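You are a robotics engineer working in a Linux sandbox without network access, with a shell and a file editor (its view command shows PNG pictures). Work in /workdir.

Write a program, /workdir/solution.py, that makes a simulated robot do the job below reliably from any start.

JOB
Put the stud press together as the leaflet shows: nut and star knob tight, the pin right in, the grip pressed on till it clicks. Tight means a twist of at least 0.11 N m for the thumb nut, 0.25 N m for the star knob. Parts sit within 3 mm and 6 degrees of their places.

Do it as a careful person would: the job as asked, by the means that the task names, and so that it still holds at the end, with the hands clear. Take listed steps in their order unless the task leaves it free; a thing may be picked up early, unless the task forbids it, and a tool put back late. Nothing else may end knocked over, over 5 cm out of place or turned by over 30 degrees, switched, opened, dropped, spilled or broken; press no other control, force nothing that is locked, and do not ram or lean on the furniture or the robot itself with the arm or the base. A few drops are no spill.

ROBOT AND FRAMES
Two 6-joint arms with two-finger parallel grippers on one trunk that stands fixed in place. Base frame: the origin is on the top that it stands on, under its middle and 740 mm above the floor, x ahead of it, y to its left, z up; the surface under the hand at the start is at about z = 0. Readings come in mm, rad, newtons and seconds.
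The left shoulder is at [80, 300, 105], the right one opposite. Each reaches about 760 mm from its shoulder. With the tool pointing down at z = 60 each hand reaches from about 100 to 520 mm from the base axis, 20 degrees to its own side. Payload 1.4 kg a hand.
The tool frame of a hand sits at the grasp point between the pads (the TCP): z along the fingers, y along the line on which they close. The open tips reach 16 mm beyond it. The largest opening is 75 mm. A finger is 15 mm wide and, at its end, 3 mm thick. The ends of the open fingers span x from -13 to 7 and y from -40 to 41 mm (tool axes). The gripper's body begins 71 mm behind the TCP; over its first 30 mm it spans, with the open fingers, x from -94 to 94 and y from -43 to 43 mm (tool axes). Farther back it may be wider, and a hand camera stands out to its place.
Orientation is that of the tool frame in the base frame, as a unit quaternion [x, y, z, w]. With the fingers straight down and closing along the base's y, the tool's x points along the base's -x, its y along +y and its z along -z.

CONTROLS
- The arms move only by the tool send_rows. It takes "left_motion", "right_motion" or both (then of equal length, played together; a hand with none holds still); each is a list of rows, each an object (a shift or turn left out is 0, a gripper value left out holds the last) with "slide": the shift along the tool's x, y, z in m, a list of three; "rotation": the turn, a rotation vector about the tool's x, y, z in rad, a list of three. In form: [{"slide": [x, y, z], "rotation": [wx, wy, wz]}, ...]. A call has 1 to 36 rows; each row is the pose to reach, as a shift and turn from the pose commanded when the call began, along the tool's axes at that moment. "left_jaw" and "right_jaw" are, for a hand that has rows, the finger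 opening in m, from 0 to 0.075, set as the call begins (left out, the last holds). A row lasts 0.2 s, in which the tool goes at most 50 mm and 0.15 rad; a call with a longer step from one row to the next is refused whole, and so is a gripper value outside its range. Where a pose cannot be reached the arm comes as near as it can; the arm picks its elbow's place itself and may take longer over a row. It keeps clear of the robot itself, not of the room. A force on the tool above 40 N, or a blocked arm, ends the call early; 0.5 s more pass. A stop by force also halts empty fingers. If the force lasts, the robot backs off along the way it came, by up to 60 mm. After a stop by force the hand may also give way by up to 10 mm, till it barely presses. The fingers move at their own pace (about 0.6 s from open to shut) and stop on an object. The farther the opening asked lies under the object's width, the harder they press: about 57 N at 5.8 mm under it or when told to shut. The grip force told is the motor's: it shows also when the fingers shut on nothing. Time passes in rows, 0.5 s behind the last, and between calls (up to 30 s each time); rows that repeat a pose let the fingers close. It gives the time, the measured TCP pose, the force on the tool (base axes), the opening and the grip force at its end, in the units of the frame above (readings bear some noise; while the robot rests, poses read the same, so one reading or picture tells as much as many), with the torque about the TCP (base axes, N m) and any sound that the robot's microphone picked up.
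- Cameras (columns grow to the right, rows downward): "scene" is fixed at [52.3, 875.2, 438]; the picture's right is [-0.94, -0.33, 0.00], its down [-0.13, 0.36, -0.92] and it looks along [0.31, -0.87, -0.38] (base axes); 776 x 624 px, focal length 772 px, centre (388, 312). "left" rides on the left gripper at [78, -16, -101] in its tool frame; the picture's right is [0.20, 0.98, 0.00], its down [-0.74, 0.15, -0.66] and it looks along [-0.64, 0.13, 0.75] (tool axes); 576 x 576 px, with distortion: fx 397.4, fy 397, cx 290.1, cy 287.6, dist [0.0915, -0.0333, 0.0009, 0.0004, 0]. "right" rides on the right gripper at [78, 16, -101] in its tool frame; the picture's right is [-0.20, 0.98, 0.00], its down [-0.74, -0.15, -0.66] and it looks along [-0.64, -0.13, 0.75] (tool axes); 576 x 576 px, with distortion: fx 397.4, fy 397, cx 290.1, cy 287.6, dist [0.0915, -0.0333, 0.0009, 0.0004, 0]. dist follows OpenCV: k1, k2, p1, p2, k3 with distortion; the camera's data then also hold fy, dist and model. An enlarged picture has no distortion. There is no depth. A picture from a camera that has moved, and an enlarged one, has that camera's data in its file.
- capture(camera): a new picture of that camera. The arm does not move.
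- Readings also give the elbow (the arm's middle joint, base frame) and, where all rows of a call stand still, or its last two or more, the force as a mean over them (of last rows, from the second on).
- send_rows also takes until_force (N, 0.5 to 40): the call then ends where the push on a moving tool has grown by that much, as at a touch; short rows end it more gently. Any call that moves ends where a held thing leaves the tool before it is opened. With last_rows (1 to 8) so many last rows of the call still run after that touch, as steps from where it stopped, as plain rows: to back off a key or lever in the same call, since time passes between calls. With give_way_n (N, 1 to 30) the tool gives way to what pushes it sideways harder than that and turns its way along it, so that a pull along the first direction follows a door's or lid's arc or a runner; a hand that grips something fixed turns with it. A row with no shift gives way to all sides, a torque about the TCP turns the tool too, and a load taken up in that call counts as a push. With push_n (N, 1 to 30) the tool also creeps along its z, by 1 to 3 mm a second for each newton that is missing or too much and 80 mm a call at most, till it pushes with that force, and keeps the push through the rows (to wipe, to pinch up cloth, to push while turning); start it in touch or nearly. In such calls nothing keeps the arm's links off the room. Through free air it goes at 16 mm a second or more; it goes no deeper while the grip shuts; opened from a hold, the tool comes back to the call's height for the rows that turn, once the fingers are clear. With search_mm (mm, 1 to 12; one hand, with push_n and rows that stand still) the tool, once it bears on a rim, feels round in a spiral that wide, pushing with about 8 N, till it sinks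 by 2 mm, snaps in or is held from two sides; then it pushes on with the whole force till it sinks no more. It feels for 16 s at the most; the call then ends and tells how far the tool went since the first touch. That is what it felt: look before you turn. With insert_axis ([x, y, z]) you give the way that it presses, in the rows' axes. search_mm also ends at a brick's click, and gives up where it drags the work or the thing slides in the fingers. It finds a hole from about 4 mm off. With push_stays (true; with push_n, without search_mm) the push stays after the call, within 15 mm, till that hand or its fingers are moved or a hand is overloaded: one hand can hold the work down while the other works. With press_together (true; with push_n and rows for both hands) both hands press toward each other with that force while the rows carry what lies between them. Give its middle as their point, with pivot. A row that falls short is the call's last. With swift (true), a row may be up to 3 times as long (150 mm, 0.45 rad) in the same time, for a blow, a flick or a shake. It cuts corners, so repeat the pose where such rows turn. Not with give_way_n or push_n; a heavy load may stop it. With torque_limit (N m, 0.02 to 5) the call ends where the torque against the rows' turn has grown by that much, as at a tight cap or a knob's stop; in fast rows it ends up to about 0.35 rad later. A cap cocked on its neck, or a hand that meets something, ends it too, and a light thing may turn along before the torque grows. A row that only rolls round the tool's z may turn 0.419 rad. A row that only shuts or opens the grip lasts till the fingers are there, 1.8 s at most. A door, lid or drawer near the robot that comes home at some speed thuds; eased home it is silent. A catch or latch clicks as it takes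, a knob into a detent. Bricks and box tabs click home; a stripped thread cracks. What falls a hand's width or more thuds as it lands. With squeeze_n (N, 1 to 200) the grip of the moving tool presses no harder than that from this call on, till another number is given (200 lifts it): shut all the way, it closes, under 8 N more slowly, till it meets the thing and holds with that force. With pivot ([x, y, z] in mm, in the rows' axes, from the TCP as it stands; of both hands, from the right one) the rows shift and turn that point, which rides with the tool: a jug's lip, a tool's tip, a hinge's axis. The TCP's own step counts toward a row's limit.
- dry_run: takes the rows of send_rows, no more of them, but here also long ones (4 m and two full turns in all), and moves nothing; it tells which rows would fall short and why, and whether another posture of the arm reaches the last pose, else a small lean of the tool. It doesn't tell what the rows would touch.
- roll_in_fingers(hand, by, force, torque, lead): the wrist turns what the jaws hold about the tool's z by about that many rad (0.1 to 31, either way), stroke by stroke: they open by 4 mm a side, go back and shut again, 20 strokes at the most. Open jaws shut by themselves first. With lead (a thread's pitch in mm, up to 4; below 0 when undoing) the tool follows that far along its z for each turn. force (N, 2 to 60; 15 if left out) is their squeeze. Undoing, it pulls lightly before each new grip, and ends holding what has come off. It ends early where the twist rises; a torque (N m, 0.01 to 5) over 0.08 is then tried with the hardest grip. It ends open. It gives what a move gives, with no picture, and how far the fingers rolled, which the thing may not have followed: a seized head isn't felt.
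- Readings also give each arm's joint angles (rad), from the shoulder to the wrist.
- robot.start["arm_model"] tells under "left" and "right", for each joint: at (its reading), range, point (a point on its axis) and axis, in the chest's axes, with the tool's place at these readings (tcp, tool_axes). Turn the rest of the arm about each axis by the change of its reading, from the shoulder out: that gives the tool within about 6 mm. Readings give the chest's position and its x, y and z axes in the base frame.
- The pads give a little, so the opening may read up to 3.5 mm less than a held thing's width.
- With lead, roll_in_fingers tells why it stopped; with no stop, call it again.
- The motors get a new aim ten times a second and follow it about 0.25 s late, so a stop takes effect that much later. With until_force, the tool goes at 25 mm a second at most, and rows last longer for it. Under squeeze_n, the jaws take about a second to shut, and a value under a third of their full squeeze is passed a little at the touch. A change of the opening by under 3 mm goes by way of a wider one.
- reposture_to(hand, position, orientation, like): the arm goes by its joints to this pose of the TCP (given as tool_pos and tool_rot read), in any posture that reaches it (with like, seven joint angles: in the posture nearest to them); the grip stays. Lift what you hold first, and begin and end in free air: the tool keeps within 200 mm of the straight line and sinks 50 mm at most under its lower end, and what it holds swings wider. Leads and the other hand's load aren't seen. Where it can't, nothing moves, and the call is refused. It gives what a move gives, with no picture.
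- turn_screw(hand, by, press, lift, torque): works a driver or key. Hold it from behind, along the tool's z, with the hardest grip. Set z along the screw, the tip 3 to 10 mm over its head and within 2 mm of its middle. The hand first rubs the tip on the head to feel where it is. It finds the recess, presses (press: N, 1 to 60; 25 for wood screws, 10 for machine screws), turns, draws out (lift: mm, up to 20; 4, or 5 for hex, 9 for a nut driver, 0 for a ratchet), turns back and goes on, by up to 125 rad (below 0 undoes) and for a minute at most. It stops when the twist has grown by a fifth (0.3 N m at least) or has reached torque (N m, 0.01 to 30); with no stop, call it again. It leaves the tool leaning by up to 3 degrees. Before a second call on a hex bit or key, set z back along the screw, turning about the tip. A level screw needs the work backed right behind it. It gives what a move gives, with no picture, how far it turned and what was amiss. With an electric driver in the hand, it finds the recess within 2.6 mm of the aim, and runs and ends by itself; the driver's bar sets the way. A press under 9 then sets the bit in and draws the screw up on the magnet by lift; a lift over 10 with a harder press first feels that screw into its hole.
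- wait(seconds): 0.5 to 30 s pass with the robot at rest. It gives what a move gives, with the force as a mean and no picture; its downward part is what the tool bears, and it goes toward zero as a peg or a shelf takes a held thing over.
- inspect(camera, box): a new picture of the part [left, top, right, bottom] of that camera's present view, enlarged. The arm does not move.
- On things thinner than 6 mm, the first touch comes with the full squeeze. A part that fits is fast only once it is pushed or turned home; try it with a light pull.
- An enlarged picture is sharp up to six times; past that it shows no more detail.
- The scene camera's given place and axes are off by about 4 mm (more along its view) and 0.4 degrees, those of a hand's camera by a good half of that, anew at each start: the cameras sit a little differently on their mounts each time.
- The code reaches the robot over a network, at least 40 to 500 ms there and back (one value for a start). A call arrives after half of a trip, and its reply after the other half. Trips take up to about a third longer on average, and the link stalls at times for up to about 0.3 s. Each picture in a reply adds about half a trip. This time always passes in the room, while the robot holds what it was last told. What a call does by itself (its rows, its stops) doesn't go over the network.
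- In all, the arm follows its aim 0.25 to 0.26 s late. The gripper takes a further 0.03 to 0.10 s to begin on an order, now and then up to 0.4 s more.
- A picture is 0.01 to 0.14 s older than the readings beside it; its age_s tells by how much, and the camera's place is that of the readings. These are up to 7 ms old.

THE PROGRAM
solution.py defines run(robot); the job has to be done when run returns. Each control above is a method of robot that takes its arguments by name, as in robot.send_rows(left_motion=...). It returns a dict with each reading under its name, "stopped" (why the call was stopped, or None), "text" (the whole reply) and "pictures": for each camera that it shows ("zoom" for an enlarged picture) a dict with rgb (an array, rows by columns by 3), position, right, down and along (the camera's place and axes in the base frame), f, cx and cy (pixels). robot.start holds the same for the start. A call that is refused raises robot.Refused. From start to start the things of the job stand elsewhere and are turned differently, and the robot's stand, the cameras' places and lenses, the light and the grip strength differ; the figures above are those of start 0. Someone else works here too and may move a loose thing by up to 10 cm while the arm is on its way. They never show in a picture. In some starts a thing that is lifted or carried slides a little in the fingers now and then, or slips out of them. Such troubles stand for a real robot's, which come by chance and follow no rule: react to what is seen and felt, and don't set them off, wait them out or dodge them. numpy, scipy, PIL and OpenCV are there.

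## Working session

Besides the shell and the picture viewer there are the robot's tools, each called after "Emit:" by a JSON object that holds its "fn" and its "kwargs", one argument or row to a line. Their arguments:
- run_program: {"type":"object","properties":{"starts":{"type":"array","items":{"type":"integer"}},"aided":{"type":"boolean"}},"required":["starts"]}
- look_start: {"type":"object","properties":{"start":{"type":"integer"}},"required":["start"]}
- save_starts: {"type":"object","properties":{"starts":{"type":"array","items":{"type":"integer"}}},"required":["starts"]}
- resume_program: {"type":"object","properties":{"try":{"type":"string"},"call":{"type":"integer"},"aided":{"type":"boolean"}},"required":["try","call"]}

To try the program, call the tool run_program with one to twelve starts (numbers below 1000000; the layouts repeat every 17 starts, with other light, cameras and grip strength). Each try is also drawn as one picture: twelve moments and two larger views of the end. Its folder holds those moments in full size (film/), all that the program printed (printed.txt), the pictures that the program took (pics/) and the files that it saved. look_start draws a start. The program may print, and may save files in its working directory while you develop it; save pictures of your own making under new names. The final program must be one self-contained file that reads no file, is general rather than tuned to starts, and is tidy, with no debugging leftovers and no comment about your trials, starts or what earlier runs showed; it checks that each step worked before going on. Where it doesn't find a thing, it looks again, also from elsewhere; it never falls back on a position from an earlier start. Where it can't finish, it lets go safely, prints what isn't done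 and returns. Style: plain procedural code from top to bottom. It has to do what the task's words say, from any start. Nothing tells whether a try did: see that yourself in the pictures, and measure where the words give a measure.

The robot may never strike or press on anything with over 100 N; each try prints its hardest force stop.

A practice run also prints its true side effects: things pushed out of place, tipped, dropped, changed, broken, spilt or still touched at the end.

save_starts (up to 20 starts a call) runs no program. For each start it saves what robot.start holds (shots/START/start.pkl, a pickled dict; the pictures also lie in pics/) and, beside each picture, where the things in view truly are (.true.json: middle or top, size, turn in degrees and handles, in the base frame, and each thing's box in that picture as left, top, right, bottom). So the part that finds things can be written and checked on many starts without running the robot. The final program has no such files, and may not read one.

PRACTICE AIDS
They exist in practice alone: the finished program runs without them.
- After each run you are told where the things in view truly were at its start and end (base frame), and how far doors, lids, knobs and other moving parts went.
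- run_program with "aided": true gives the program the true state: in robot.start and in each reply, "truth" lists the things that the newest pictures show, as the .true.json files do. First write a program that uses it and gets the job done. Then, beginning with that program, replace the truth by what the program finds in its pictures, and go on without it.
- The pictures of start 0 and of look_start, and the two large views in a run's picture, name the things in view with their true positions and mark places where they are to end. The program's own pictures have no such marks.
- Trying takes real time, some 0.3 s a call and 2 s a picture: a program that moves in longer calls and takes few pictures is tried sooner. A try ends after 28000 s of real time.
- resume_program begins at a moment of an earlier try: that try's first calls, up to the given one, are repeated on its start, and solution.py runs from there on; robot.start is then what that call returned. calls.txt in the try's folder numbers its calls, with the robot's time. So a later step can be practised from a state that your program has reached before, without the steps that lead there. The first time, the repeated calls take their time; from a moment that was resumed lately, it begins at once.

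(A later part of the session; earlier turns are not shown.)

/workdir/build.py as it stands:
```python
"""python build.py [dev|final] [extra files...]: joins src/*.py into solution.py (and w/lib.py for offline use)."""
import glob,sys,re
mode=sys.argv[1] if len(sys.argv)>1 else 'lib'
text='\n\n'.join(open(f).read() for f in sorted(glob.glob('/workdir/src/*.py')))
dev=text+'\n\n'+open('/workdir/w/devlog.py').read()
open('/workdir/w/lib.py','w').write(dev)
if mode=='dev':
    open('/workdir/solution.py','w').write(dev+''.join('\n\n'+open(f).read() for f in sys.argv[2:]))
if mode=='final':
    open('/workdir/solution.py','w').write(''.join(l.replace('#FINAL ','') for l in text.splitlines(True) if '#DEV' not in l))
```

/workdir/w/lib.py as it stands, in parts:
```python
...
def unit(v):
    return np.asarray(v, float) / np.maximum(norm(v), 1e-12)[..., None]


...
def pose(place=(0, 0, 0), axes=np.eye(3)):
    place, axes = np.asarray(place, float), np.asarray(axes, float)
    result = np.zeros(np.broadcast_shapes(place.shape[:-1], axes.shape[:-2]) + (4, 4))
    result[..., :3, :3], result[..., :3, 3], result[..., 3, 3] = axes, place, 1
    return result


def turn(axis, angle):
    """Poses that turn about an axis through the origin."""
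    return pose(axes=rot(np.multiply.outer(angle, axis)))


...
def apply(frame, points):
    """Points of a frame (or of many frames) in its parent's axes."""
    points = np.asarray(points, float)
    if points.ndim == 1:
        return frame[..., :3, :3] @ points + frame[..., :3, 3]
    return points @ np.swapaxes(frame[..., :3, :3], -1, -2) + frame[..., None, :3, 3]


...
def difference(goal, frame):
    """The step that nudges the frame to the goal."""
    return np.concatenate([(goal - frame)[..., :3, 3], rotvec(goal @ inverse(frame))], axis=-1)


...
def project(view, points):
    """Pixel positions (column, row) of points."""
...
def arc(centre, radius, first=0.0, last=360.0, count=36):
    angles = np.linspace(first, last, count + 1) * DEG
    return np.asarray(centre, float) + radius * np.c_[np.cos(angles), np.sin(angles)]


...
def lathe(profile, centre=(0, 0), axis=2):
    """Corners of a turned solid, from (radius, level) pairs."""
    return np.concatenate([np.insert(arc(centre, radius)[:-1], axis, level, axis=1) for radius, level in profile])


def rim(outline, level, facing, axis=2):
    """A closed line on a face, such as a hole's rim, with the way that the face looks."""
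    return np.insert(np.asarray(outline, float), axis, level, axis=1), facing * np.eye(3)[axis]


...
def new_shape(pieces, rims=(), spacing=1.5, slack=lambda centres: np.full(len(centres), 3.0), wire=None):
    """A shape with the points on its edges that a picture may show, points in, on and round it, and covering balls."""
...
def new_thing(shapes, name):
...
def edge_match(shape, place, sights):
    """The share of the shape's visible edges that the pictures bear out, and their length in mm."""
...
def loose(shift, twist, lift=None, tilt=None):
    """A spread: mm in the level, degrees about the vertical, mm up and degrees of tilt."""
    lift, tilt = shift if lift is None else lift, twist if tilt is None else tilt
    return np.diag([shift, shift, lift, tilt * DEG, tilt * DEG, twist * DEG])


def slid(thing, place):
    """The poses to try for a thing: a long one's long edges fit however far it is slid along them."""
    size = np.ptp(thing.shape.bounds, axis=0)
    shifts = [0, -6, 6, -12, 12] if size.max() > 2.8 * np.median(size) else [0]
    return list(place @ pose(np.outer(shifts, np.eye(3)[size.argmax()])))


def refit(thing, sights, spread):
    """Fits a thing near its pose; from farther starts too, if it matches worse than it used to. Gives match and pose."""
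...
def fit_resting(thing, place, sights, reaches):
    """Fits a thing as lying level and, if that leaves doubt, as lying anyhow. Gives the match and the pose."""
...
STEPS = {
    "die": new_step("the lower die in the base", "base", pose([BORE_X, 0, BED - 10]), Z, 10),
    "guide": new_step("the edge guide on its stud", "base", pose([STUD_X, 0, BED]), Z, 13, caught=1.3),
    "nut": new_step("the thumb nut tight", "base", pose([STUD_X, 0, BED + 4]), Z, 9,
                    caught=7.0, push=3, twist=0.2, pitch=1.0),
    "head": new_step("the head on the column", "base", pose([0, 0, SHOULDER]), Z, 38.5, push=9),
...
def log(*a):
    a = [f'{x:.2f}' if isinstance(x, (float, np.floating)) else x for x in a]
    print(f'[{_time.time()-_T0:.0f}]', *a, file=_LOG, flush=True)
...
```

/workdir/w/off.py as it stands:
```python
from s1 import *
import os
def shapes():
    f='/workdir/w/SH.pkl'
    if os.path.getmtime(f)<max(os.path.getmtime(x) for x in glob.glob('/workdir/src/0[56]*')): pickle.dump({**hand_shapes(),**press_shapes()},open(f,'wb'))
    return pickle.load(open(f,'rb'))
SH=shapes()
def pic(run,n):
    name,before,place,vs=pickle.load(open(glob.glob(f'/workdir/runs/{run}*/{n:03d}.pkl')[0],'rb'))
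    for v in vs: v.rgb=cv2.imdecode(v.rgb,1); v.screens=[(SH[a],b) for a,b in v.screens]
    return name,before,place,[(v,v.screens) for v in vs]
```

```bash
cd /workdir && awk -F'[][]' '($2>=1955 && $2<=1960) || ($2>=2094 && $2<=2098)' runs/020_start51/log.txt | tr -s ' ' | cut -c1-160;  X='settle\|anchor\|grasp' W=130 w/L 020_start51 '^.2242' 'xxx' | head -50
```

```text
[1958] lever 0.86 [ 0.01 -0.07 0.08 0.08 0.04 0. ]
[1958] anchor right 0.71 76.52 [-0.32 0.31 -0.09]
[1959] anchor left 0.93 257.72 [ 0.04 -0.11 0.02]
[1959] grasp grip 2 match 0.66 [ 0.11 -0.11 0.03 -0.02 0.01 0.02] gap 20.90
[1959] pic 125
[1959] line [ 0.08 0.05 -0.48 0.1 -0.04 -0.13]
[2096] lever 0.70 [ 0.58 0.19 -0.05 -0.06 0.01 -0.19]
[2096] anchor right 0.73 76.31 [-0.39 0.43 -0.1 ]
[2097] anchor left 0.74 217.28 [ 0.06 -0.08 0.03]
[2097] grasp grip 2 match 0.65 [ 0.03 -0.04 0.06 -0.02 0. 0.02] gap 20.90
[2097] pic 133
[2097] line [-0.06 -0.39 -0.13 -0.23 -0.03 0.13]
[2242] feed 1.50 42.56 [0.51 -41.67 9.12 -0.1 -0.85 -1.26] [0.33 -2.15 0.49]
[2242] TROUBLE the grip would not go in
[2263] SNAP before grip call 1010 t 2751.40 cpu 400.17
[2274] again lever 0.63 [-0.14 0.35 0.58 3.08 1.15 -0.43]
[2284] close grip 2 match 0.48 0.00 [-68.5 -39.27 -0.34 0. 0. 179.98] [263.08 -352.08 10.32]
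[2290] plan grip 3.20 pick_up right 0
[2295] hover grip right match 0.80 235.38 [-0.21 1.01 -0. 0. -0. -0.17]
[2297] shut 21.00 of 21.40 57.10 [-0.52 -0.63 -1.76 0.21 0.17 0.09]
[2302] plan grip 0.67 None right 0
[2303] SNAP held grip call 1033 t 2816.40 cpu 413.55
[2318] SNAP hover grip call 1041 t 2835.30 cpu 414.71
[2321] lever 0.89 [-0.15 0.12 -0.62 0.22 -0.17 0.07]
[2322] line [1.48 0.85 1.16 0.22 -0.34 -0.22]
[2327] lever 0.91 [-0.04 0.08 0.07 0.13 -0.1 0.06]
[2328] line [-0.46 -0.12 1.06 0.13 -0.42 0.17]
[2333] lever 0.90 [-0.07 0.08 0.39 0.07 -0.09 0.04]
[2335] line [0.83 0.25 -0.22 0.06 0. 0.13]
[2339] lever 0.92 [0.02 0.04 0.05 0.1 -0.05 0.05]
[2340] line [-0.02 -0.14 0.74 0.15 -0.05 -0.28]
[2343] feed 0 36.49 [0.04 -36.14 5.07 0.01 -0.17 -0.19] [-0.09 -1.31 0.05]
[2345] feed 0 28.16 [0.05 -27.93 3.66 0.1 -0.13 -0.08] [-0.16 -1.35 -0.13]
[2347] feed 0 19.75 [-0.13 -19.51 3.11 0.21 -0.21 -0.09] [-0.1 -1.26 -1.24]
[2349] feed 0 12.14 [-0.02 -12. 1.86 0.22 0.1 -0.17] [-0.11 -1.33 -0.53]
[2350] feed 0 3.55 [0.23 -3.52 0.51 0.18 0.07 -0.1] [-0.27 -1.22 -0.8]
[2352] feed 0 0.09 [1.64 -0.07 0.26 0.2 -0.17 -0.62] [-1.53 -3.61 -0.45]
[2354] feed 0 0.11 [1.53 -0.07 0.36 0.19 -0.17 -0.62] [-1.02 -2.68 -0.66]
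[2361] feed 0 0.04 [2.57 0.03 0.66 0.11 -0.15 -1.02] [-0.19 -2.32 -0.54]
[2370] SOUND 1062 heard: snap
[2370] feed 1.50 -1.56 [1.23 1.6 0.26 -0.09 -0.26 -0.44] [-0.8 -4.23 0.01]
[2384] lever 0.85 [3.35 -1.47 -4.14 0.43 -0.72 0.59]
[2385] pressed 0.80 [-0.04 0.85 0.97] True
[2397] pressed 0.83 [5.46 1.08 1.44] True
[2407] push [-0.44 0.62 -0.95] [-2.6 0.7 -0.63]
[2408] push [0.88 0.78 -0.81] [-4.41 0.83 -0.15]
[2422] pressed 0.80 [-0.16 0.77 0.45] True
```

```bash
cd /workdir && ls runs/020_start51/*close_grip*; n=$(ls runs/020_start51/*close_grip* | sed 's/.*\///; s/_.*//' | tr '\n' ',' | sed 's/,$//'); w/J 3 500 020_start51:$n,125
```

```text
runs/020_start51/107_close_grip.jpg
runs/020_start51/145_close_grip.jpg
```

View /workdir/w/m.png

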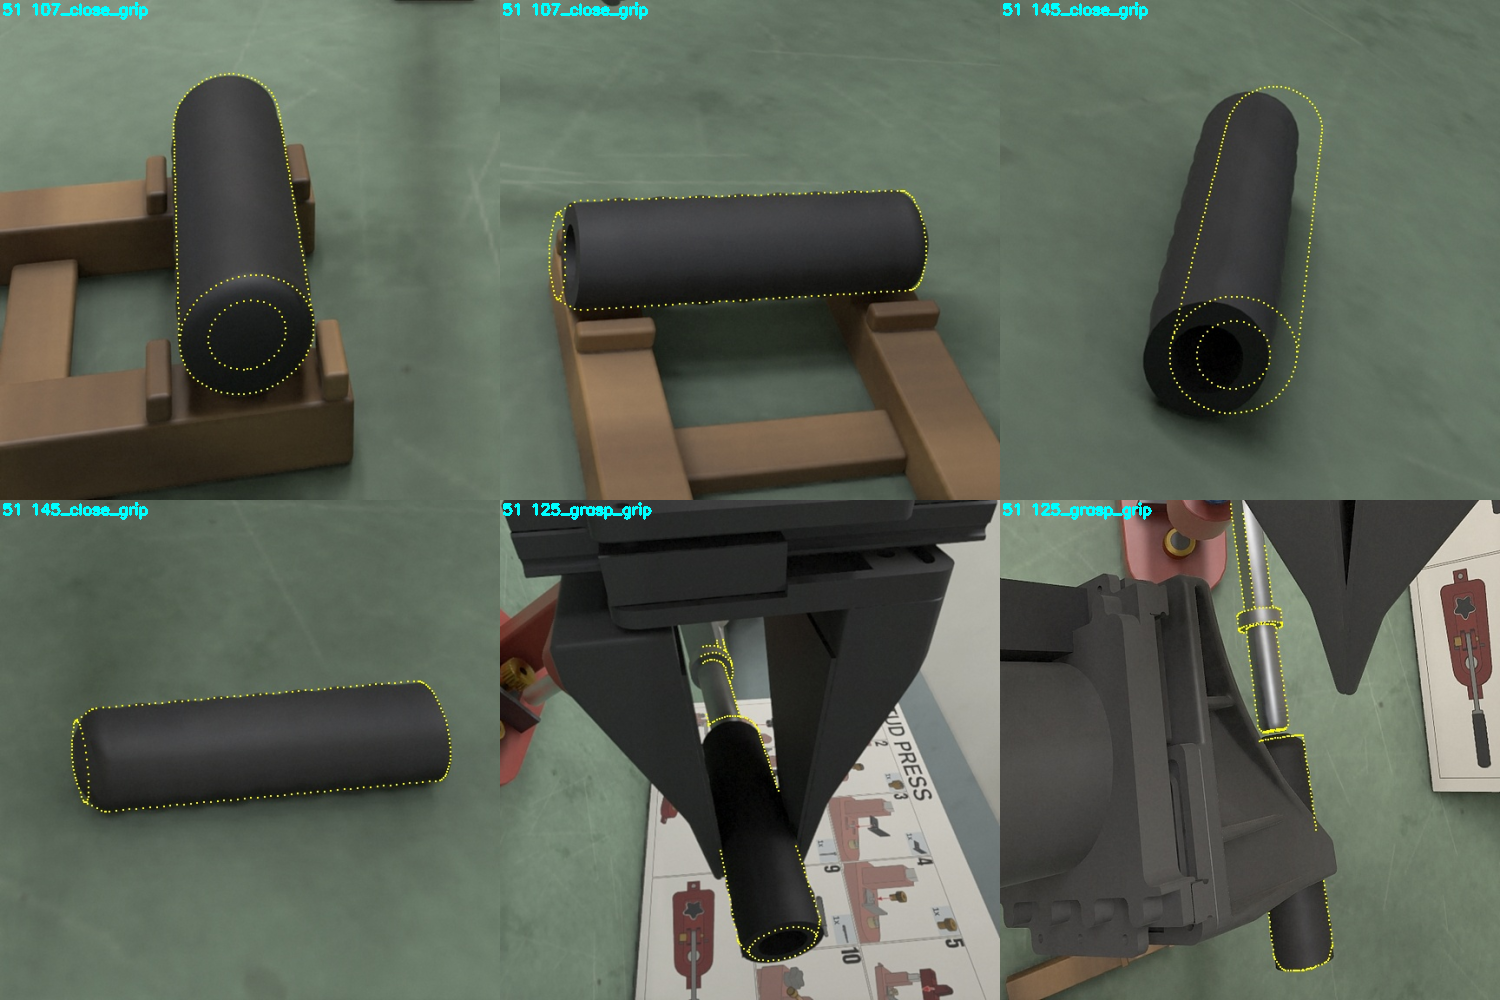

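```bash
cd /workdir && sed -n 1,75p src/04*; python3 build.py lib; cat > w/g4.py <<'E'
from off import *
for f in sorted(glob.glob('/workdir/runs/*/*close_grip.jpg')):
    run,n=f.split('/')[-2],int(f.split('/')[-1][:3])
    try: name,before,place,sights=pic(run,n)
    except Exception as e: continue
    if place[2,3]>100: continue
    out=[]
    for v,_ in sights:
        for z,sg in ((0,-1),(80,1)):
            c=unit(v.pose[:3,3]-apply(place,Z*z))@place[:3,2]*sg
            if c>0.3:
                g=np.log(cv2.GaussianBlur(v.rgb.astype(np.float32),(0,0),0.9).mean(axis=2)+3)
                vals=[]
                for r in (1.5,3,4.5,7.5,8.5):
                    p=project(v,apply(place,np.c_[arc((0,0),r),np.full(len(arc((0,0),r)),z)])).round().astype(int)
                    vals.append(np.median(g[p[:,1],p[:,0]]))
                out.append((z,round(float(c),2),np.round(vals,2)))
    print(run,n,*out)
E
cd w && python3 g4.py
```

```text
# ---------------------------------------------------------------- pictures

def project(view, points):
    """Pixel positions (column, row) of points."""
    local = (points - view.pose[:3, 3]) @ view.pose[:3, :3]
    depth = np.maximum(local[..., 2], 1.0)
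    x, y = local[..., 0] / depth, local[..., 1] / depth
    if view.dist is not None:
        k1, k2, p1, p2 = view.dist[:4]
        r2 = np.minimum(x * x + y * y, 1.5)
        gain = 1 + r2 * (k1 + k2 * r2)
        x, y = (x * gain + 2 * p1 * x * y + p2 * (r2 + 2 * x * x),
                y * gain + 2 * p2 * x * y + p1 * (r2 + 2 * y * y))
    return np.stack([x, y], axis=-1) * view.focal + view.centre


def sight_lines(view, pixels):
    """Directions, in the camera's axes, in which pixels look."""
    flat = (np.asarray(pixels, float).reshape(-1, 2) - view.centre) / view.focal
    if view.dist is not None:
        flat = cv2.undistortPoints(flat[:, None], np.eye(3), view.dist)[:, 0]
    return np.c_[flat, np.ones(len(flat))]


def meet_level(camera, lines, height=0.0):
    """Where sight lines meet a level plane."""
    ways = (camera[..., :3, :3] @ lines[..., None])[..., 0]
    return camera[..., :3, 3] + ways * ((height - camera[..., 2, 3]) / ways[..., 2])[..., None]


def sample(image, pixels, outside=0.0):
    """The image's values at pixel positions, given in rows and columns of positions."""
    return cv2.remap(image, pixels.astype(np.float32), None, cv2.INTER_LINEAR,
                     borderMode=cv2.BORDER_CONSTANT, borderValue=(outside,) * 3)


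def new_view(picture, camera):
    dist = picture.get("dist")
    return Record(camera=camera, rgb=np.ascontiguousarray(picture["rgb"], np.uint8), pose=told_camera(picture),
                  focal=np.array([picture["f"], picture.get("fy", picture["f"])]),
                  centre=np.array([picture["cx"], picture["cy"]]) - 0.5,
                  dist=None if dist is None else np.array(dist, float), joints=None, gap=None,
                  screens=[], shades=None, colours=None)


def hand_view(arm, picture):
    """A hand camera's picture with the camera's true pose. The camera's told place also tells the readings' bias."""
    view = new_view(picture, arm.name)
    bias = 0.75 * (unchain(inverse(arm.foot) @ view.pose @ inverse(arm.mount)) - arm.motors)
    note_joints(arm, arm.joints + bias - arm.bias)
    arm.bias, view.joints, view.gap, view.pose = bias, arm.joints, arm.gap, camera_pose(arm, arm.joints)
    return view


def tints(rgb, blur):
    """Log red over green, log blue over green and log brightness of each pixel."""
    logs = np.log(cv2.GaussianBlur(rgb.astype(np.float32), (0, 0), blur) + 4)
    return np.dstack([logs[..., 0] - logs[..., 1], logs[..., 2] - logs[..., 1], logs.mean(axis=2)])


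def bench_tint(views):
    """The bench's tint in one camera: the commonest greenish one in its pictures."""
    found = np.concatenate([tints(view.rgb[::3, ::3], 1.0).reshape(-1, 3) for view in views])
    found = found[(found[:, 2] > 3.9) & (found[:, 0] < -0.03) & (found[:, 0] + found[:, 1] < -0.3), :2]
    tint = np.median(found, axis=0)
    for reach in (0.15, 0.08, 0.05):
        tint = found[norm(found - tint) < reach].mean(axis=0)
    return tint


# ---------------------------------------------------------------- calibration against the bench's pattern

MAP_CORNER, MAP_SIZE = np.array([-60.0, -560.0]), np.array([760, 1120])


014_start0 37 (80, 0.9, array([2.81, 2.82, 2.85, 2.8 , 3.02], dtype=float32))
015_start0 4 (80, 0.89, array([2.78, 2.78, 2.78, 2.82, 3.17], dtype=float32))
016_start15 115 (80, 0.74, array([2.61, 2.61, 2.65, 2.94, 3.04], dtype=float32)) (0, 0.34, array([3.25, 3.3 , 3.27, 3.23, 3.23], dtype=float32))
016_start26 100 (80, 0.85, array([3.02, 3.  , 3.  , 2.99, 3.15], dtype=float32))
017_start19 112 (0, 0.85, array([1.65, 1.86, 2.52, 3.61, 3.59], dtype=float32)) (80, 0.3, array([3.19, 3.2 , 3.26, 3.45, 3.49], dtype=float32))
017_start20 95 (0, 0.59, array([3.24, 3.21, 3.02, 3.15, 3.16], dtype=float32))
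017_start24 118 (80, 0.63, array([2.65, 2.58, 2.62, 2.82, 2.93], dtype=float32)) (0, 0.47, array([3.31, 3.34, 3.32, 3.34, 3.32], dtype=float32))
017_start29 98 (0, 0.73, array([1.77, 1.88, 1.9 , 2.99, 2.98], dtype=float32)) (80, 0.41, array([2.64, 2.69, 2.76, 2.94, 3.02], dtype=float32))
017_start33 113 (80, 0.99, array([3.27, 3.28, 3.24, 3.15, 3.11], dtype=float32))
017_start40 131 (80, 0.61, array([2.88, 2.94, 2.94, 3.05, 3.01], dtype=float32)) (0, 0.41, array([3.49, 3.5 , 3.42, 3.25, 3.25], dtype=float32))
019_start39 97 (80, 0.8, array([2.68, 2.68, 2.68, 2.75, 2.8 ], dtype=float32)) (0, 0.36, array([3.4 , 3.44, 3.41, 3.27, 3.26], dtype=float32))
019_start44 95 (0, 0.51, array([3.47, 3.43, 3.24, 3.23, 3.23], dtype=float32)) (80, 0.6, array([2.47, 2.45, 2.45, 2.76, 2.84], dtype=float32))
019_start45 96 (80, 0.87, array([2.76, 2.75, 2.74, 2.84, 3.09], dtype=float32))
019_start47 169 (0, 0.39, array([3.83, 3.8 , 3.58, 3.43, 3.44], dtype=float32))
019_start48 102 (0, 0.62, array([2.25, 2.57, 2.93, 3.34, 3.34], dtype=float32))
019_start48 105 (0, 0.41, array([3.58, 3.57, 3.45, 3.31, 3.3 ], dtype=float32)) (80, 0.38, array([3.15, 3.35, 3.31, 3.76, 3.57], dtype=float32))
019_start52 99 (80, 0.91, array([2.92, 2.91, 2.92, 2.94, 3.09], dtype=float32))
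020_start51 107 (0, 0.83, array([2.64, 2.67, 2.64, 2.63, 2.66], dtype=float32))
020_start51 145 (0, 0.81, array([1.35, 1.64, 2.36, 2.44, 2.51], dtype=float32))
020_start53 125 (0, 0.92, array([1.42, 1.41, 1.79, 3.55, 3.57], dtype=float32))
020_start55 167 (80, 0.93, array([3.06, 3.07, 3.12, 3.13, 3.26], dtype=float32))
020_start58 106 (80, 0.74, array([2.3 , 2.3 , 2.29, 2.36, 2.51], dtype=float32))
020_start59 112 (80, 0.89, array([2.85, 2.83, 2.81, 2.87, 2.96], dtype=float32))
020_start60 97 (80, 0.74, array([2.79, 2.81, 2.76, 2.93, 3.08], dtype=float32))
```

```bash
cd /workdir && cat src/05*; cat > w/g5.py <<'E'
from off import *
T=new_thing(SH,'grip')
def mk(k,prof):
    return new_shape([lathe(prof)],[rim(arc((0,0),6.2),0,-1)]*k)
P=[(10.7, 0), (10.7, 75), (8.5, 79), (5, 80)]
S=[mk(1,P),mk(4,P),mk(8,P)]
for f in sorted(glob.glob('/workdir/runs/*/*close_grip.jpg')):
    run,n=f.split('/')[-2],int(f.split('/')[-1][:3])
    try: name,before,place,sights=pic(run,n)
    except Exception as e: continue
    if place[2,3]>100: continue
    out=[]
    for s in S:
        T.shape=s; r=[]
        for way in (place,place@pose(80*Z)@turn(X,np.pi)):
            r.append(max(fit_resting(T,g,sights,re)[0] for g in slid(T,way)[:3] for re in ((4.0,1.5,0.8),(1.5,0.8))))
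        out.append('%.2f %+.2f |'%(r[0],r[0]-r[1]))
    print(run,n,*out,flush=True)
E
cd w && python3 g5.py
```

```text
# ---------------------------------------------------------------- shapes, made of convex solids

def arc(centre, radius, first=0.0, last=360.0, count=36):
    angles = np.linspace(first, last, count + 1) * DEG
    return np.asarray(centre, float) + radius * np.c_[np.cos(angles), np.sin(angles)]


def prism(outline, low, high, axis=2):
    """Corners of an outline drawn out along an axis."""
    return np.concatenate([np.insert(np.asarray(outline, float), axis, level, axis=1) for level in (low, high)])


def box(xs, ys, zs):
    return np.array([(x, y, z) for x in xs for y in ys for z in zs], float)


def lathe(profile, centre=(0, 0), axis=2):
    """Corners of a turned solid, from (radius, level) pairs."""
    return np.concatenate([np.insert(arc(centre, radius)[:-1], axis, level, axis=1) for radius, level in profile])


def rim(outline, level, facing, axis=2):
    """A closed line on a face, such as a hole's rim, with the way that the face looks."""
    return np.insert(np.asarray(outline, float), axis, level, axis=1), facing * np.eye(3)[axis]


def new_solid(corners):
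    hull = ConvexHull(corners)
    middle = (corners.min(axis=0) + corners.max(axis=0)) / 2
    return Record(hull=hull, corners=corners[hull.vertices], planes=np.unique(hull.equations.round(4), axis=0),
                  middle=middle, radius=norm(corners - middle).max())


def distance_to(solids, points, reach=np.inf):
    """About how far points lie outside the solids (below zero: inside); beyond the reach it is not worked out."""
    flat = points.reshape(-1, 3)
    result = np.full(len(flat), reach)
    for solid in solids:
        near = np.flatnonzero(norm(flat - solid.middle) < solid.radius + reach)
        for rows in np.array_split(near, len(near) // 10000 + 1):
            result[rows] = np.minimum(result[rows], (flat[rows] @ solid.planes[:, :3].T + solid.planes[:, 3]).max(axis=1))
    return result.reshape(points.shape[:-1])


def skin(solids, spacing):
    """Points spread evenly over the solids' outer faces."""
    faces = np.concatenate([solid.hull.points[solid.hull.simplices] for solid in solids])
    areas = norm(np.cross(faces[:, 1] - faces[:, 0], faces[:, 2] - faces[:, 0])) / 2
    faces = np.repeat(faces, np.ceil(5 * areas / spacing ** 2).astype(int), axis=0)
    points = np.sum(faces * RANDOM.dirichlet([0.7] * 3, len(faces))[..., None], axis=1)
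    points = points[np.unique(np.floor(points / spacing) @ [1, 1e3, 1e6], return_index=True)[1]]
    return points[distance_to(solids, points, 1.0) > -0.1]


def covering_balls(solids, slack):
    """Rows of centre and radius of balls that cover the solids and stand out by no more than slack(centres)."""
    outside = skin(solids, 2.0)
    outside = outside[RANDOM.random(len(outside)) < 6 / slack(outside) ** 2]
    centres = outside[RANDOM.integers(len(outside), size=4000)]
    centres = centres + RANDOM.normal(size=centres.shape) * (slack(centres) * RANDOM.uniform(0.3, 3, len(centres)))[:, None]
    depth = -distance_to(solids, centres)
    balls = np.c_[centres, depth + slack(centres)][depth > 0]
    covers, chosen = cdist(balls[:, :3], outside) < balls[:, 3:], []
    while covers.any():
        chosen.append(covers.sum(axis=1).argmax())
        covers = covers[:, ~covers[chosen[-1]]]
    return balls[chosen]


def edge_points(a, b, one, two, spacing):
    """Rows of: a point on an edge, the edge's direction, its two faces' normals, the length that it stands for."""
    lengths = norm(b - a)
    counts = np.ceil(lengths / spacing).astype(int)
    edge = np.repeat(np.arange(len(a)), counts)
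    share = (np.arange(len(edge)) - np.repeat(np.cumsum(counts) - counts, counts) + 0.5) / counts[edge]
    return np.c_[a[edge] + (b - a)[edge] * share[:, None], unit(b - a)[edge], one[edge], two[edge],
                 lengths[edge] / counts[edge]]


def new_shape(pieces, rims=(), spacing=1.5, slack=lambda centres: np.full(len(centres), 3.0), wire=None):
    """A shape with the points on its edges that a picture may show, points in, on and round it, and covering balls."""
    solids = [new_solid(np.asarray(piece, float)) for piece in pieces]
    edges = []
    for solid in solids:
        hull, normals = solid.hull, solid.hull.equations[:, :3]
        face, corner = np.nonzero(hull.neighbors > np.arange(len(normals))[:, None])
        bent = np.sum(normals[face] * normals[hull.neighbors[face, corner]], axis=1) < 0.9999
        face, corner = face[bent], corner[bent]
        ends = [hull.points[hull.simplices[face, (corner + k) % 3]] for k in (1, 2)]
        rows = edge_points(*ends, normals[face], normals[hull.neighbors[face, corner]], spacing)
        out = unit(rows[:, 6:9] + rows[:, 9:12])
        around = [rows[:, :3] + 0.25 * (out * np.cos(a) + np.cross(rows[:, 3:6], out) * np.sin(a))
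                  for a in (np.arange(24) + 0.5) * 15 * DEG]
        filled, own = [(distance_to(group, np.array(around), 1.0) < 0.005).sum(axis=0) for group in (solids, [solid])]
        edges.append(rows[(filled == own) | ((abs(filled - 12) > 1) & (filled < 22))])
    for points, normal in rims:
        normals = np.tile(normal, (len(points), 1))
        edges.append(edge_points(points, np.roll(points, -1, axis=0), normals, normals, spacing))
    edges = np.concatenate(edges)
    bend = np.sum(edges[:, 6:9] * edges[:, 9:12], axis=1)
    corners = np.concatenate([solid.corners for solid in solids])
    low, high = corners.min(axis=0), corners.max(axis=0)
    cloud = RANDOM.uniform(low - 7, high + 7, (12000, 3))
    depth = distance_to(solids, cloud)
    return Record(solids=solids, edges=edges, sharp=(bend < 0.8) | (bend > 0.99995), corners=corners,
                  bounds=box(*zip(low, high)), middle=cloud[depth < 0].mean(axis=0), radius=norm(high - low) / 2,
                  core=cloud[depth < -0.5][:250], halo=cloud[(depth > 2) & (depth < 7)][:350],
                  skin=skin(solids, spacing + 0.5), balls=covering_balls(solids, slack), wire=wire)


def hidden(solids, eye, points):
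    """Which points lie behind one of the solids, seen from the eye."""
    result = np.zeros(len(points), bool)
    lengths = norm(eye - points)
    ways = (eye - points) / lengths[:, None]
    for solid in solids:
        near = np.flatnonzero(~result & (norm(np.cross(solid.middle - points, ways)) < solid.radius))
        height = points[near] @ solid.planes[:, :3].T + solid.planes[:, 3] + 0.12
        climb = ways[near] @ solid.planes[:, :3].T
        crossing = -height / np.where(abs(climb) < 1e-9, 1e-9, climb)
        enters = np.where(climb <= -1e-9, crossing, 0).max(axis=1, initial=0)
        leaves = np.where(climb > -1e-9, crossing, np.inf).min(axis=1, initial=np.inf)
        result[near] = enters < np.minimum(leaves, lengths[near])
    return result
014_start0 37 0.73 +0.03 | 0.72 +0.11 | 0.72 +0.18 |
015_start0 4 0.77 +0.11 | 0.78 +0.20 | 0.79 +0.28 |
016_start15 115 0.68 +0.05 | 0.67 +0.11 | 0.66 +0.17 |
016_start26 100 0.69 +0.03 | 0.70 +0.12 | 0.71 +0.21 |
017_start19 112 0.72 +0.10 | 0.73 +0.15 | 0.74 +0.22 |
017_start20 95 0.78 +0.13 | 0.79 +0.13 | 0.79 +0.12 |
017_start24 118 0.74 +0.04 | 0.75 +0.11 | 0.76 +0.18 |
017_start29 98 0.68 +0.08 | 0.71 +0.18 | 0.75 +0.25 |
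017_start33 113 0.70 +0.05 | 0.70 +0.14 | 0.70 +0.22 |
017_start40 131 0.60 +0.02 | 0.62 +0.09 | 0.64 +0.16 |
019_start39 97 0.70 +0.05 | 0.72 +0.15 | 0.74 +0.24 |
019_start44 95 0.72 +0.04 | 0.71 +0.10 | 0.71 +0.17 |
019_start45 96 0.69 +0.10 | 0.69 +0.16 | 0.69 +0.21 |
019_start47 169 0.53 +0.10 | 0.53 +0.13 | 0.57 +0.14 |
019_start48 102 0.60 +0.08 | 0.61 +0.12 | 0.64 +0.15 |
019_start48 105 0.63 +0.05 | 0.63 +0.06 | 0.64 +0.16 |
019_start52 99 0.74 +0.05 | 0.74 +0.13 | 0.75 +0.18 |
020_start51 107 0.68 +0.03 | 0.60 -0.06 | 0.52 -0.13 |
020_start51 145 0.48 +0.07 | 0.46 +0.07 | 0.44 +0.01 |
020_start53 125 0.65 +0.05 | 0.67 +0.13 | 0.71 +0.17 |
020_start55 167 0.72 +0.06 | 0.73 +0.15 | 0.74 +0.23 |
020_start58 106 0.72 +0.05 | 0.73 +0.13 | 0.73 +0.21 |
020_start59 112 0.75 +0.10 | 0.75 +0.17 | 0.75 +0.24 |
020_start60 97 0.70 +0.05 | 0.69 +0.12 | 0.68 +0.18 |
```

```bash
cd /workdir && awk -F'[][]' '($2>=2070 && $2<=2260)' runs/020_start59/log.txt | grep -v settle | tr -s ' ' | cut -c1-140; echo; awk -F'[][]' '($2>=1110 && $2<=1175)' runs/020_start53/log.txt | grep -v anchor | tr -s ' ' | cut -c1-140
```

```text
[2072] feed 0 38.28 [ 0.51 -37.88 5.52 0.02 0.18 -0.09] [ 0.41 -1.5 -0.92]
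[2074] feed 0 30.33 [ 0.38 -30. 4.49 0.13 0.21 0.01] [-0.06 -1.29 -0.96]
[2075] feed 0 23.27 [ 0.48 -23.03 3.31 0.17 0.29 0.05] [ 0.21 -1.29 -1.04]
[2077] feed 0 15.92 [ 0.23 -15.77 2.19 0.15 0.3 0.04] [-0.03 -1.25 -0.84]
[2078] feed 0 8.32 [-0.06 -8.2 1.42 0.07 0.23 -0.01] [-0.23 -1.59 -1.02]
[2080] feed 0 1.46 [ 0.42 -1.4 0.53 0.19 0.13 -0.02] [-0.26 -1.99 -0.91]
[2082] feed 0 0.26 [ 0.66 -0.17 0.6 0.07 0.04 -0.53] [ 0.26 -2.89 -1.16]
[2090] feed 0 -0.27 [-0.29 0.42 1.07 0.03 -0.08 -0.65] [-0.58 -1.2 -0.75]
[2098] feed 1.50 -0.98 [ 1.35 1.11 0.92 -0.16 0.02 -0.5 ] [-0.14 -1.79 0.66]
[2106] SOUND 1073 heard: snap
[2106] feed 3 -2.69 [0.76 2.72 0.05 0.11 0.01 0.23] [ 0.62 -2.91 -0.22]
[2117] lever 0.00 [0. 0. 0. 0. 0. 0.]
[2117] pressed 0.00 [-0. 0. 0.] True
[2117] TROUBLE the grip is not where it was put
[2118] SNAP before grip call 1082 t 2670.60 cpu 447.41
[2126] anchor left 0.59 316.94 [-0.27 0.84 -2.83]
[2127] anchor left 0.76 254.77 [-0.99 -0.16 0.02]
[2127] anchor left 0.64 455.55 [0.55 2.78 0.15]
[2128] again lever 0.73 [-0.57 0.8 1.05 4. -1.14 0.57]
[2128] pic 118
[2147] close grip 2 match 0.68 0.00 [-0.41 0.97 -0.4 0.58 -0.03 0.54] [290.66 -28.88 206.37]
[2147] pic 119
[2160] lever 0.64 [ 1.31 -0.41 -2.34 -0.54 -0.23 -0.52]
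[2160] anchor left 0.72 368.33 [-0.02 -0.09 0.04]
[2160] anchor left 0.66 371.07 [ 1.04 1.27 -4.81]
[2161] pressed 0.72 [-1.49 0.86 1.22] True
[2161] pic 120
[2166] anchor left 0.75 443.09 [ 0.14 0.64 -1.47]
[2166] anchor left 0.84 400.54 [-0.62 0.26 -0.7 ]
[2167] pressed 0.82 [1.52 1.2 0.86] True
[2167] pic 121
[2176] push [-2.7 1.6 1.33] [-8.66 1.39 1.63]
[2177] push [-2.49 1.73 1.1 ] [-11.91 3.19 1.17]
[2185] anchor left 0.81 393.42 [-0.17 0.33 -0.85]
[2186] anchor left 0.79 448.48 [-0.14 0.28 -0.81]
[2186] pressed 0.88 [-0.15 1. 1.2 ] True
[2186] pic 122

[1116] again head 0.69 [-0.36 0.96 1.31 -0.22 -0.01 -0.15]
[1116] pic 62
[1116] SNAP before spring call 604 t 1496.60 cpu 165.67
[1123] close spring 2 match 0.83 0.00 [ -0.22 -0.51 -24.95 159.97 82.5 -0.03] [287.71 268.1 0.18]
[1124] pic 63
[1125] plan spring 1.73 pick_up right 0
[1136] settle [-2.54 2.53 -1.69] [-0.12 -0.33 0.49]
[1136] settle [-1.8 0.92 0.03] [ 0.11 -0.08 0.02]
[1137] settle [-0.49 -2.24 -0.49] [-0.28 0.15 -0.1 ]
[1137] settle [0.4 0.37 3.82] [ 0.26 -0.09 -0.01]
[1138] hover spring right match 0.31 355.09 [ 0.34 4.87 0. -0. 0. -0.05]
[1138] pic 64
[1139] settle [ 0.52 -0.46 -4.58] [-0.28 0.35 -0.3 ]
[1139] settle [ 0.08 -0.69 -2.87] [-0.34 0.44 -0.22]
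[1140] settle [0.93 0.32 0.69] [ 0.05 -0.18 0.22]
[1141] shut 0.00 of 18.40 45.70 [-0.5 0.97 -2.15 -0.06 0.18 -0.19]
[1142] TROUBLE the fingers missed the spring
[1143] SNAP before spring call 627 t 1547.50 cpu 173.94
[1159] close spring 2 match 0.03 0.00 [-1.1 -0.8 0.45 -0. -0. -0.55] [286.61 267.3 0.63]
[1159] pic 65
```

```bash
cd /workdir && grep -h " hover [a-z]* [lr]" runs/01[6-9]*/log.txt runs/02*/log.txt | awk '{print $3,$6}' | sort -k1,1 -k2,2n | awk '{a[$1]=a[$1]" "$2; n[$1]++; if(n[$1]<=12) b[$1]=a[$1]} END{for(k in a) print k,n[k],b[k]}'; grep -h TROUBLE runs/019*/log.txt runs/02*/log.txt | sed 's/.*TROUBLE//' | cut -c1-60 | sort | uniq -c | sort -rn
```

```text
guide 36  0.80 0.80 0.80 0.80 0.81 0.81 0.82 0.82 0.82 0.83 0.84 0.84
nut 33  0.18 0.72 0.81 0.82 0.83 0.83 0.83 0.84 0.84 0.86 0.86 0.86
die 32  0.36 0.53 0.60 0.82 0.87 0.87 0.88 0.88 0.89 0.89 0.89 0.89
pin 24  0.80 0.81 0.81 0.81 0.84 0.84 0.85 0.85 0.86 0.86 0.87 0.88
ram 27  0.31 0.47 0.58 0.63 0.64 0.65 0.65 0.67 0.67 0.69 0.69 0.69
knob 22  0.61 0.61 0.65 0.65 0.65 0.67 0.68 0.69 0.70 0.70 0.70 0.71
spring 28  0.16 0.31 0.66 0.74 0.83 0.85 0.86 0.86 0.87 0.88 0.88 0.88
lever 63  0.20 0.34 0.35 0.57 0.57 0.59 0.60 0.61 0.63 0.65 0.66 0.66
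head 31  0.64 0.65 0.70 0.70 0.72 0.73 0.73 0.73 0.73 0.74 0.75 0.75
grip 23  0.59 0.66 0.68 0.68 0.70 0.70 0.71 0.72 0.75 0.75 0.76 0.77
      4  the nut does not sit right
      4  no way was found to get the head to its place
      3  the nut slipped out of the fingers
      3  the left arm fell short: it can go no farther
      3  no way was found to get the die to its place
      2  the pin would not go in
      2  the grip would not go in
      2  no way was found to get the pin to its place
      2  no way was found to get the nut to its place
      1  the spring is no longer where it was
      1  the spring does not sit right
      1  the lever is no longer where it was
      1  the head slipped out of the fingers
      1  the grip is not where it was put
      1  the fingers missed the spring
      1  the fingers missed the ram
      1  the fingers missed the grip
      1  the die slipped out of the fingers
```

```bash
cd /workdir && grep -A1 " hover [a-z]* [lr]" runs/01[6-9]*/log.txt runs/02*/log.txt | grep -A1 "match 0\.[0-4]\|match 0.5[0-5]" | tr -s ' ' | cut -c1-140 | grep -v '^--'
```

```text
runs/016_start22/log.txt:[374] hover die left match 0.53 34.78 [ 0.54 -2.18 -0. 0. 0. 0.03]
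runs/016_start22/log.txt-[374] pic 3
runs/016_start22/log.txt:[1493] hover ram right match 0.31 242.01 [-0.29 -0.14 -0. 0. -0. 2.14]
runs/016_start22/log.txt-[1493] pic 72
runs/016_start22/log.txt:[1510] hover ram right match 0.47 240.50 [ 2.66 -0.6 -0. -0. 0. 1.74]
runs/016_start22/log.txt-[1510] pic 74
runs/016_start23/log.txt:[1375] hover die left match 0.36 135.14 [ 1.01 -2.16 -0. -0. -0. -1.01]
runs/016_start23/log.txt-[1375] pic 10
runs/016_start28/log.txt:[501] hover nut right match 0.18 124.28 [-3.15 -2.03 -0. 0. -0. 0.03]
runs/016_start28/log.txt-[501] pic 18
runs/019_start39/log.txt:[983] hover spring right match 0.16 352.57 [ 1.67 -0.98 0. 0. 0. -0.02]
runs/019_start39/log.txt-[984] pic 52
runs/019_start47/log.txt:[1912] hover lever right match 0.20 340.60 [-1.37 -5.82 -0. -0. -0. -3.06]
runs/019_start47/log.txt-[1912] pic 125
runs/020_start53/log.txt:[1138] hover spring right match 0.31 355.09 [ 0.34 4.87 0. -0. 0. -0.05]
runs/020_start53/log.txt-[1138] pic 64
runs/020_start53/log.txt:[1537] hover lever left match 0.34 236.39 [-0.2 -3.85 0. 0. -0. -0.62]
runs/020_start53/log.txt-[1537] pic 86
runs/020_start55/log.txt:[1526] hover lever left match 0.35 250.17 [-0.78 -1.94 0. 0. -0. 0.21]
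runs/020_start55/log.txt-[1526] pic 78
```

```bash
cd /workdir && w/J 4 400 020_start53:64,86 020_start55:78 019_start47:125 016_start22:72,74,3 016_start23:10
```

```text
(no output)
```

View /workdir/w/m.png

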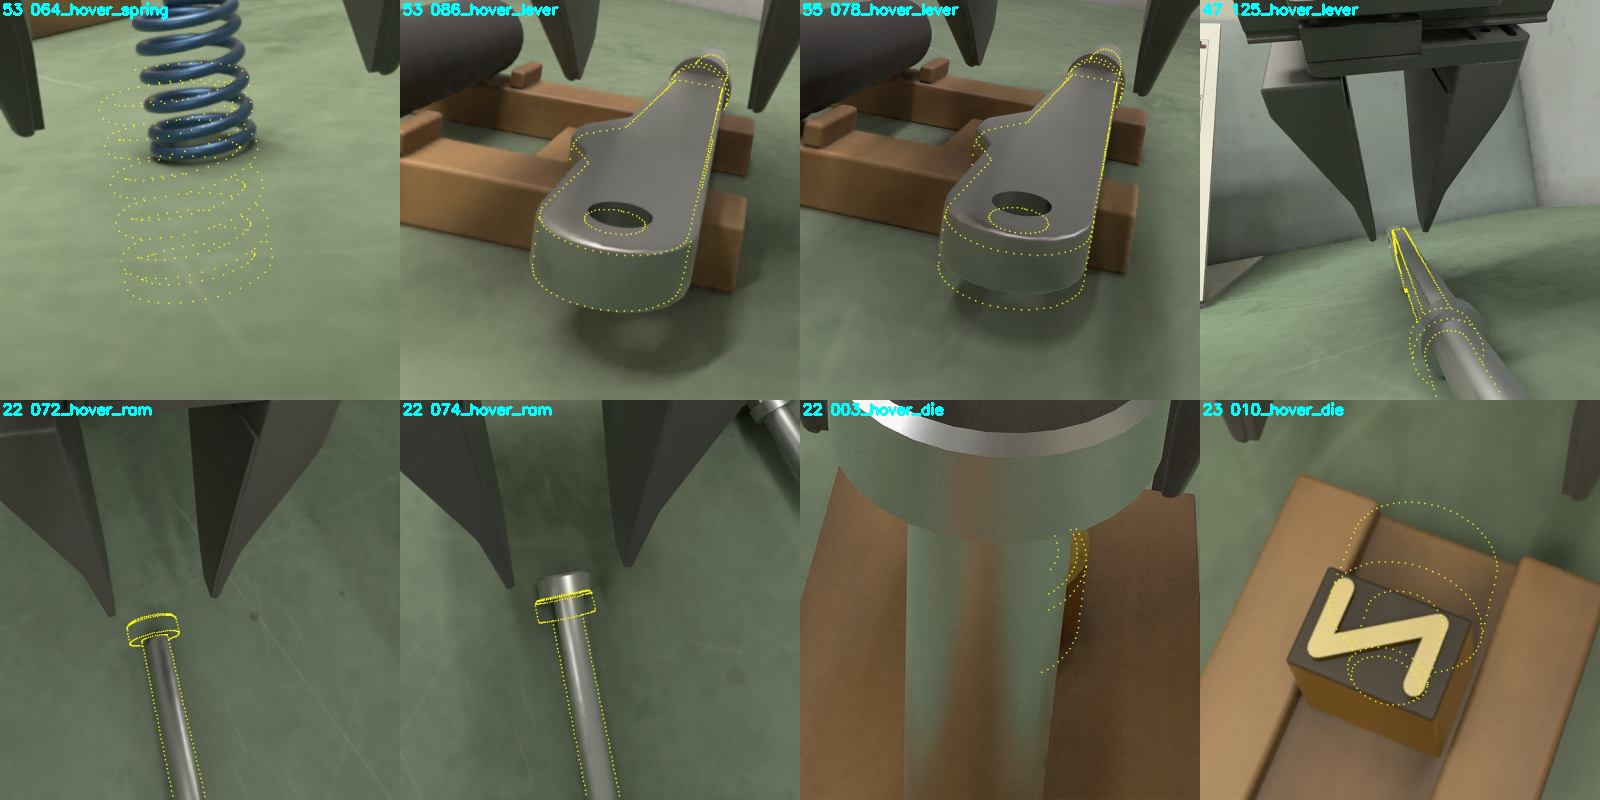

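```bash
cd /workdir/w && cat > g6.py <<'E'
from off import *
import time
TH={n:Record(name=n,shape=SH[n],match=0.72) for n in STEPS}
for f in sorted(glob.glob('/workdir/runs/0[12]*/*_hover_*.jpg')):
    run,n=f.split('/')[-2],int(f.split('/')[-1][:3])
    try: name,before,place,sights=pic(run,n)
    except Exception as e: continue
    m0,l=edge_match(SH[name],place,sights)
    if m0>0.62: continue
    T=TH[name]; T.pose=before; t=time.time()
    m,p=refit(T,sights,loose(2, 1) if len(sights) > 1 else loose(2, 1, 0.02, 0.01))
    print(run,n,name,len(sights),'%.2f %.2f len %d'%(m0,m,l),difference(place,before)[:3].round(1),difference(p,before)[:3].round(1),'%.1fs'%(time.time()-t),flush=True)
E
python3 g6.py
```

```text
011_start7 19 nut 1 0.02 0.02 len 97 [-1.7 -1.3 -0. ] [ 0.5 -0.2  0. ] 0.5s
014_start0 3 lever 1 0.60 0.60 len 370 [ 0.4 -1.3  0. ] [ 0.4 -1.2  0. ] 0.5s
016_start22 3 die 1 0.53 0.65 len 34 [ 0.5 -2.2 -0. ] [0.5 0.3 0. ] 0.2s
016_start22 72 ram 1 0.31 0.37 len 242 [-0.3 -0.1 -0. ] [ 4.  -0.7 -0. ] 0.6s
016_start22 74 ram 1 0.47 0.60 len 240 [ 2.7 -0.6 -0. ] [ 1.3  8.  -0. ] 0.4s
016_start23 10 die 1 0.36 0.36 len 135 [ 1.  -2.2 -0. ] [ 1.  -2.1 -0. ] 0.7s
016_start28 18 nut 1 0.18 0.18 len 124 [-3.1 -2.  -0. ] [-3.1 -2.  -0. ] 0.9s
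017_start19 74 lever 1 0.61 0.62 len 268 [ 1.  -1.9  0. ] [ 1.1 -1.8  0. ] 0.6s
017_start31 102 lever 1 0.57 0.59 len 251 [ 1.  -0.9  0. ] [ 0.7 -0.9  0. ] 0.4s
017_start33 79 lever 1 0.60 0.60 len 441 [ 0.8 -1.1 -0. ] [ 0.7 -1.1 -0. ] 0.4s
017_start40 97 lever 1 0.57 0.57 len 393 [ 0.4 -2.6  0. ] [ 0.5 -2.8  0. ] 0.4s
017_start40 132 grip 1 0.59 0.74 len 235 [ 3.   0.4 -0. ] [ 4.1 -1.4 -0. ] 0.2s
019_start39 3 die 1 0.60 0.60 len 26 [ 1.4 -3.4 -0. ] [ 1.4 -1.7 -0. ] 0.2s
019_start39 52 spring 1 0.16 0.21 len 352 [ 1.7 -1.   0. ] [5.  9.8 0. ] 1.0s
019_start44 39 knob 1 0.61 0.61 len 251 [ 0.4  0.8 -0. ] [ 0.4  0.7 -0. ] 0.4s
019_start47 125 lever 1 0.20 0.41 len 340 [-1.4 -5.8 -0. ] [-1.7 -3.2  0. ] 0.8s
020_start51 66 ram 2 0.58 0.83 len 475 [-0.4 -0.5 -0.5] [-5.7 -4.9 -4.5] 0.8s
020_start53 51 knob 1 0.61 0.61 len 257 [ 0.4 -0.  -0. ] [ 0.5 -0.1 -0. ] 0.3s
020_start53 64 spring 1 0.31 0.32 len 355 [0.3 4.9 0. ] [-0.2  0.9 -0. ] 0.7s
020_start53 86 lever 1 0.34 0.42 len 236 [-0.2 -3.8  0. ] [-1.2 -4.7  0. ] 1.1s
020_start55 78 lever 1 0.35 0.44 len 250 [-0.8 -1.9  0. ] [ 0.3 -6.1  0. ] 1.0s
020_start60 70 lever 1 0.59 0.59 len 439 [ 1.2  0.1 -0. ] [ 1.2  0.1 -0. ] 0.4s
```

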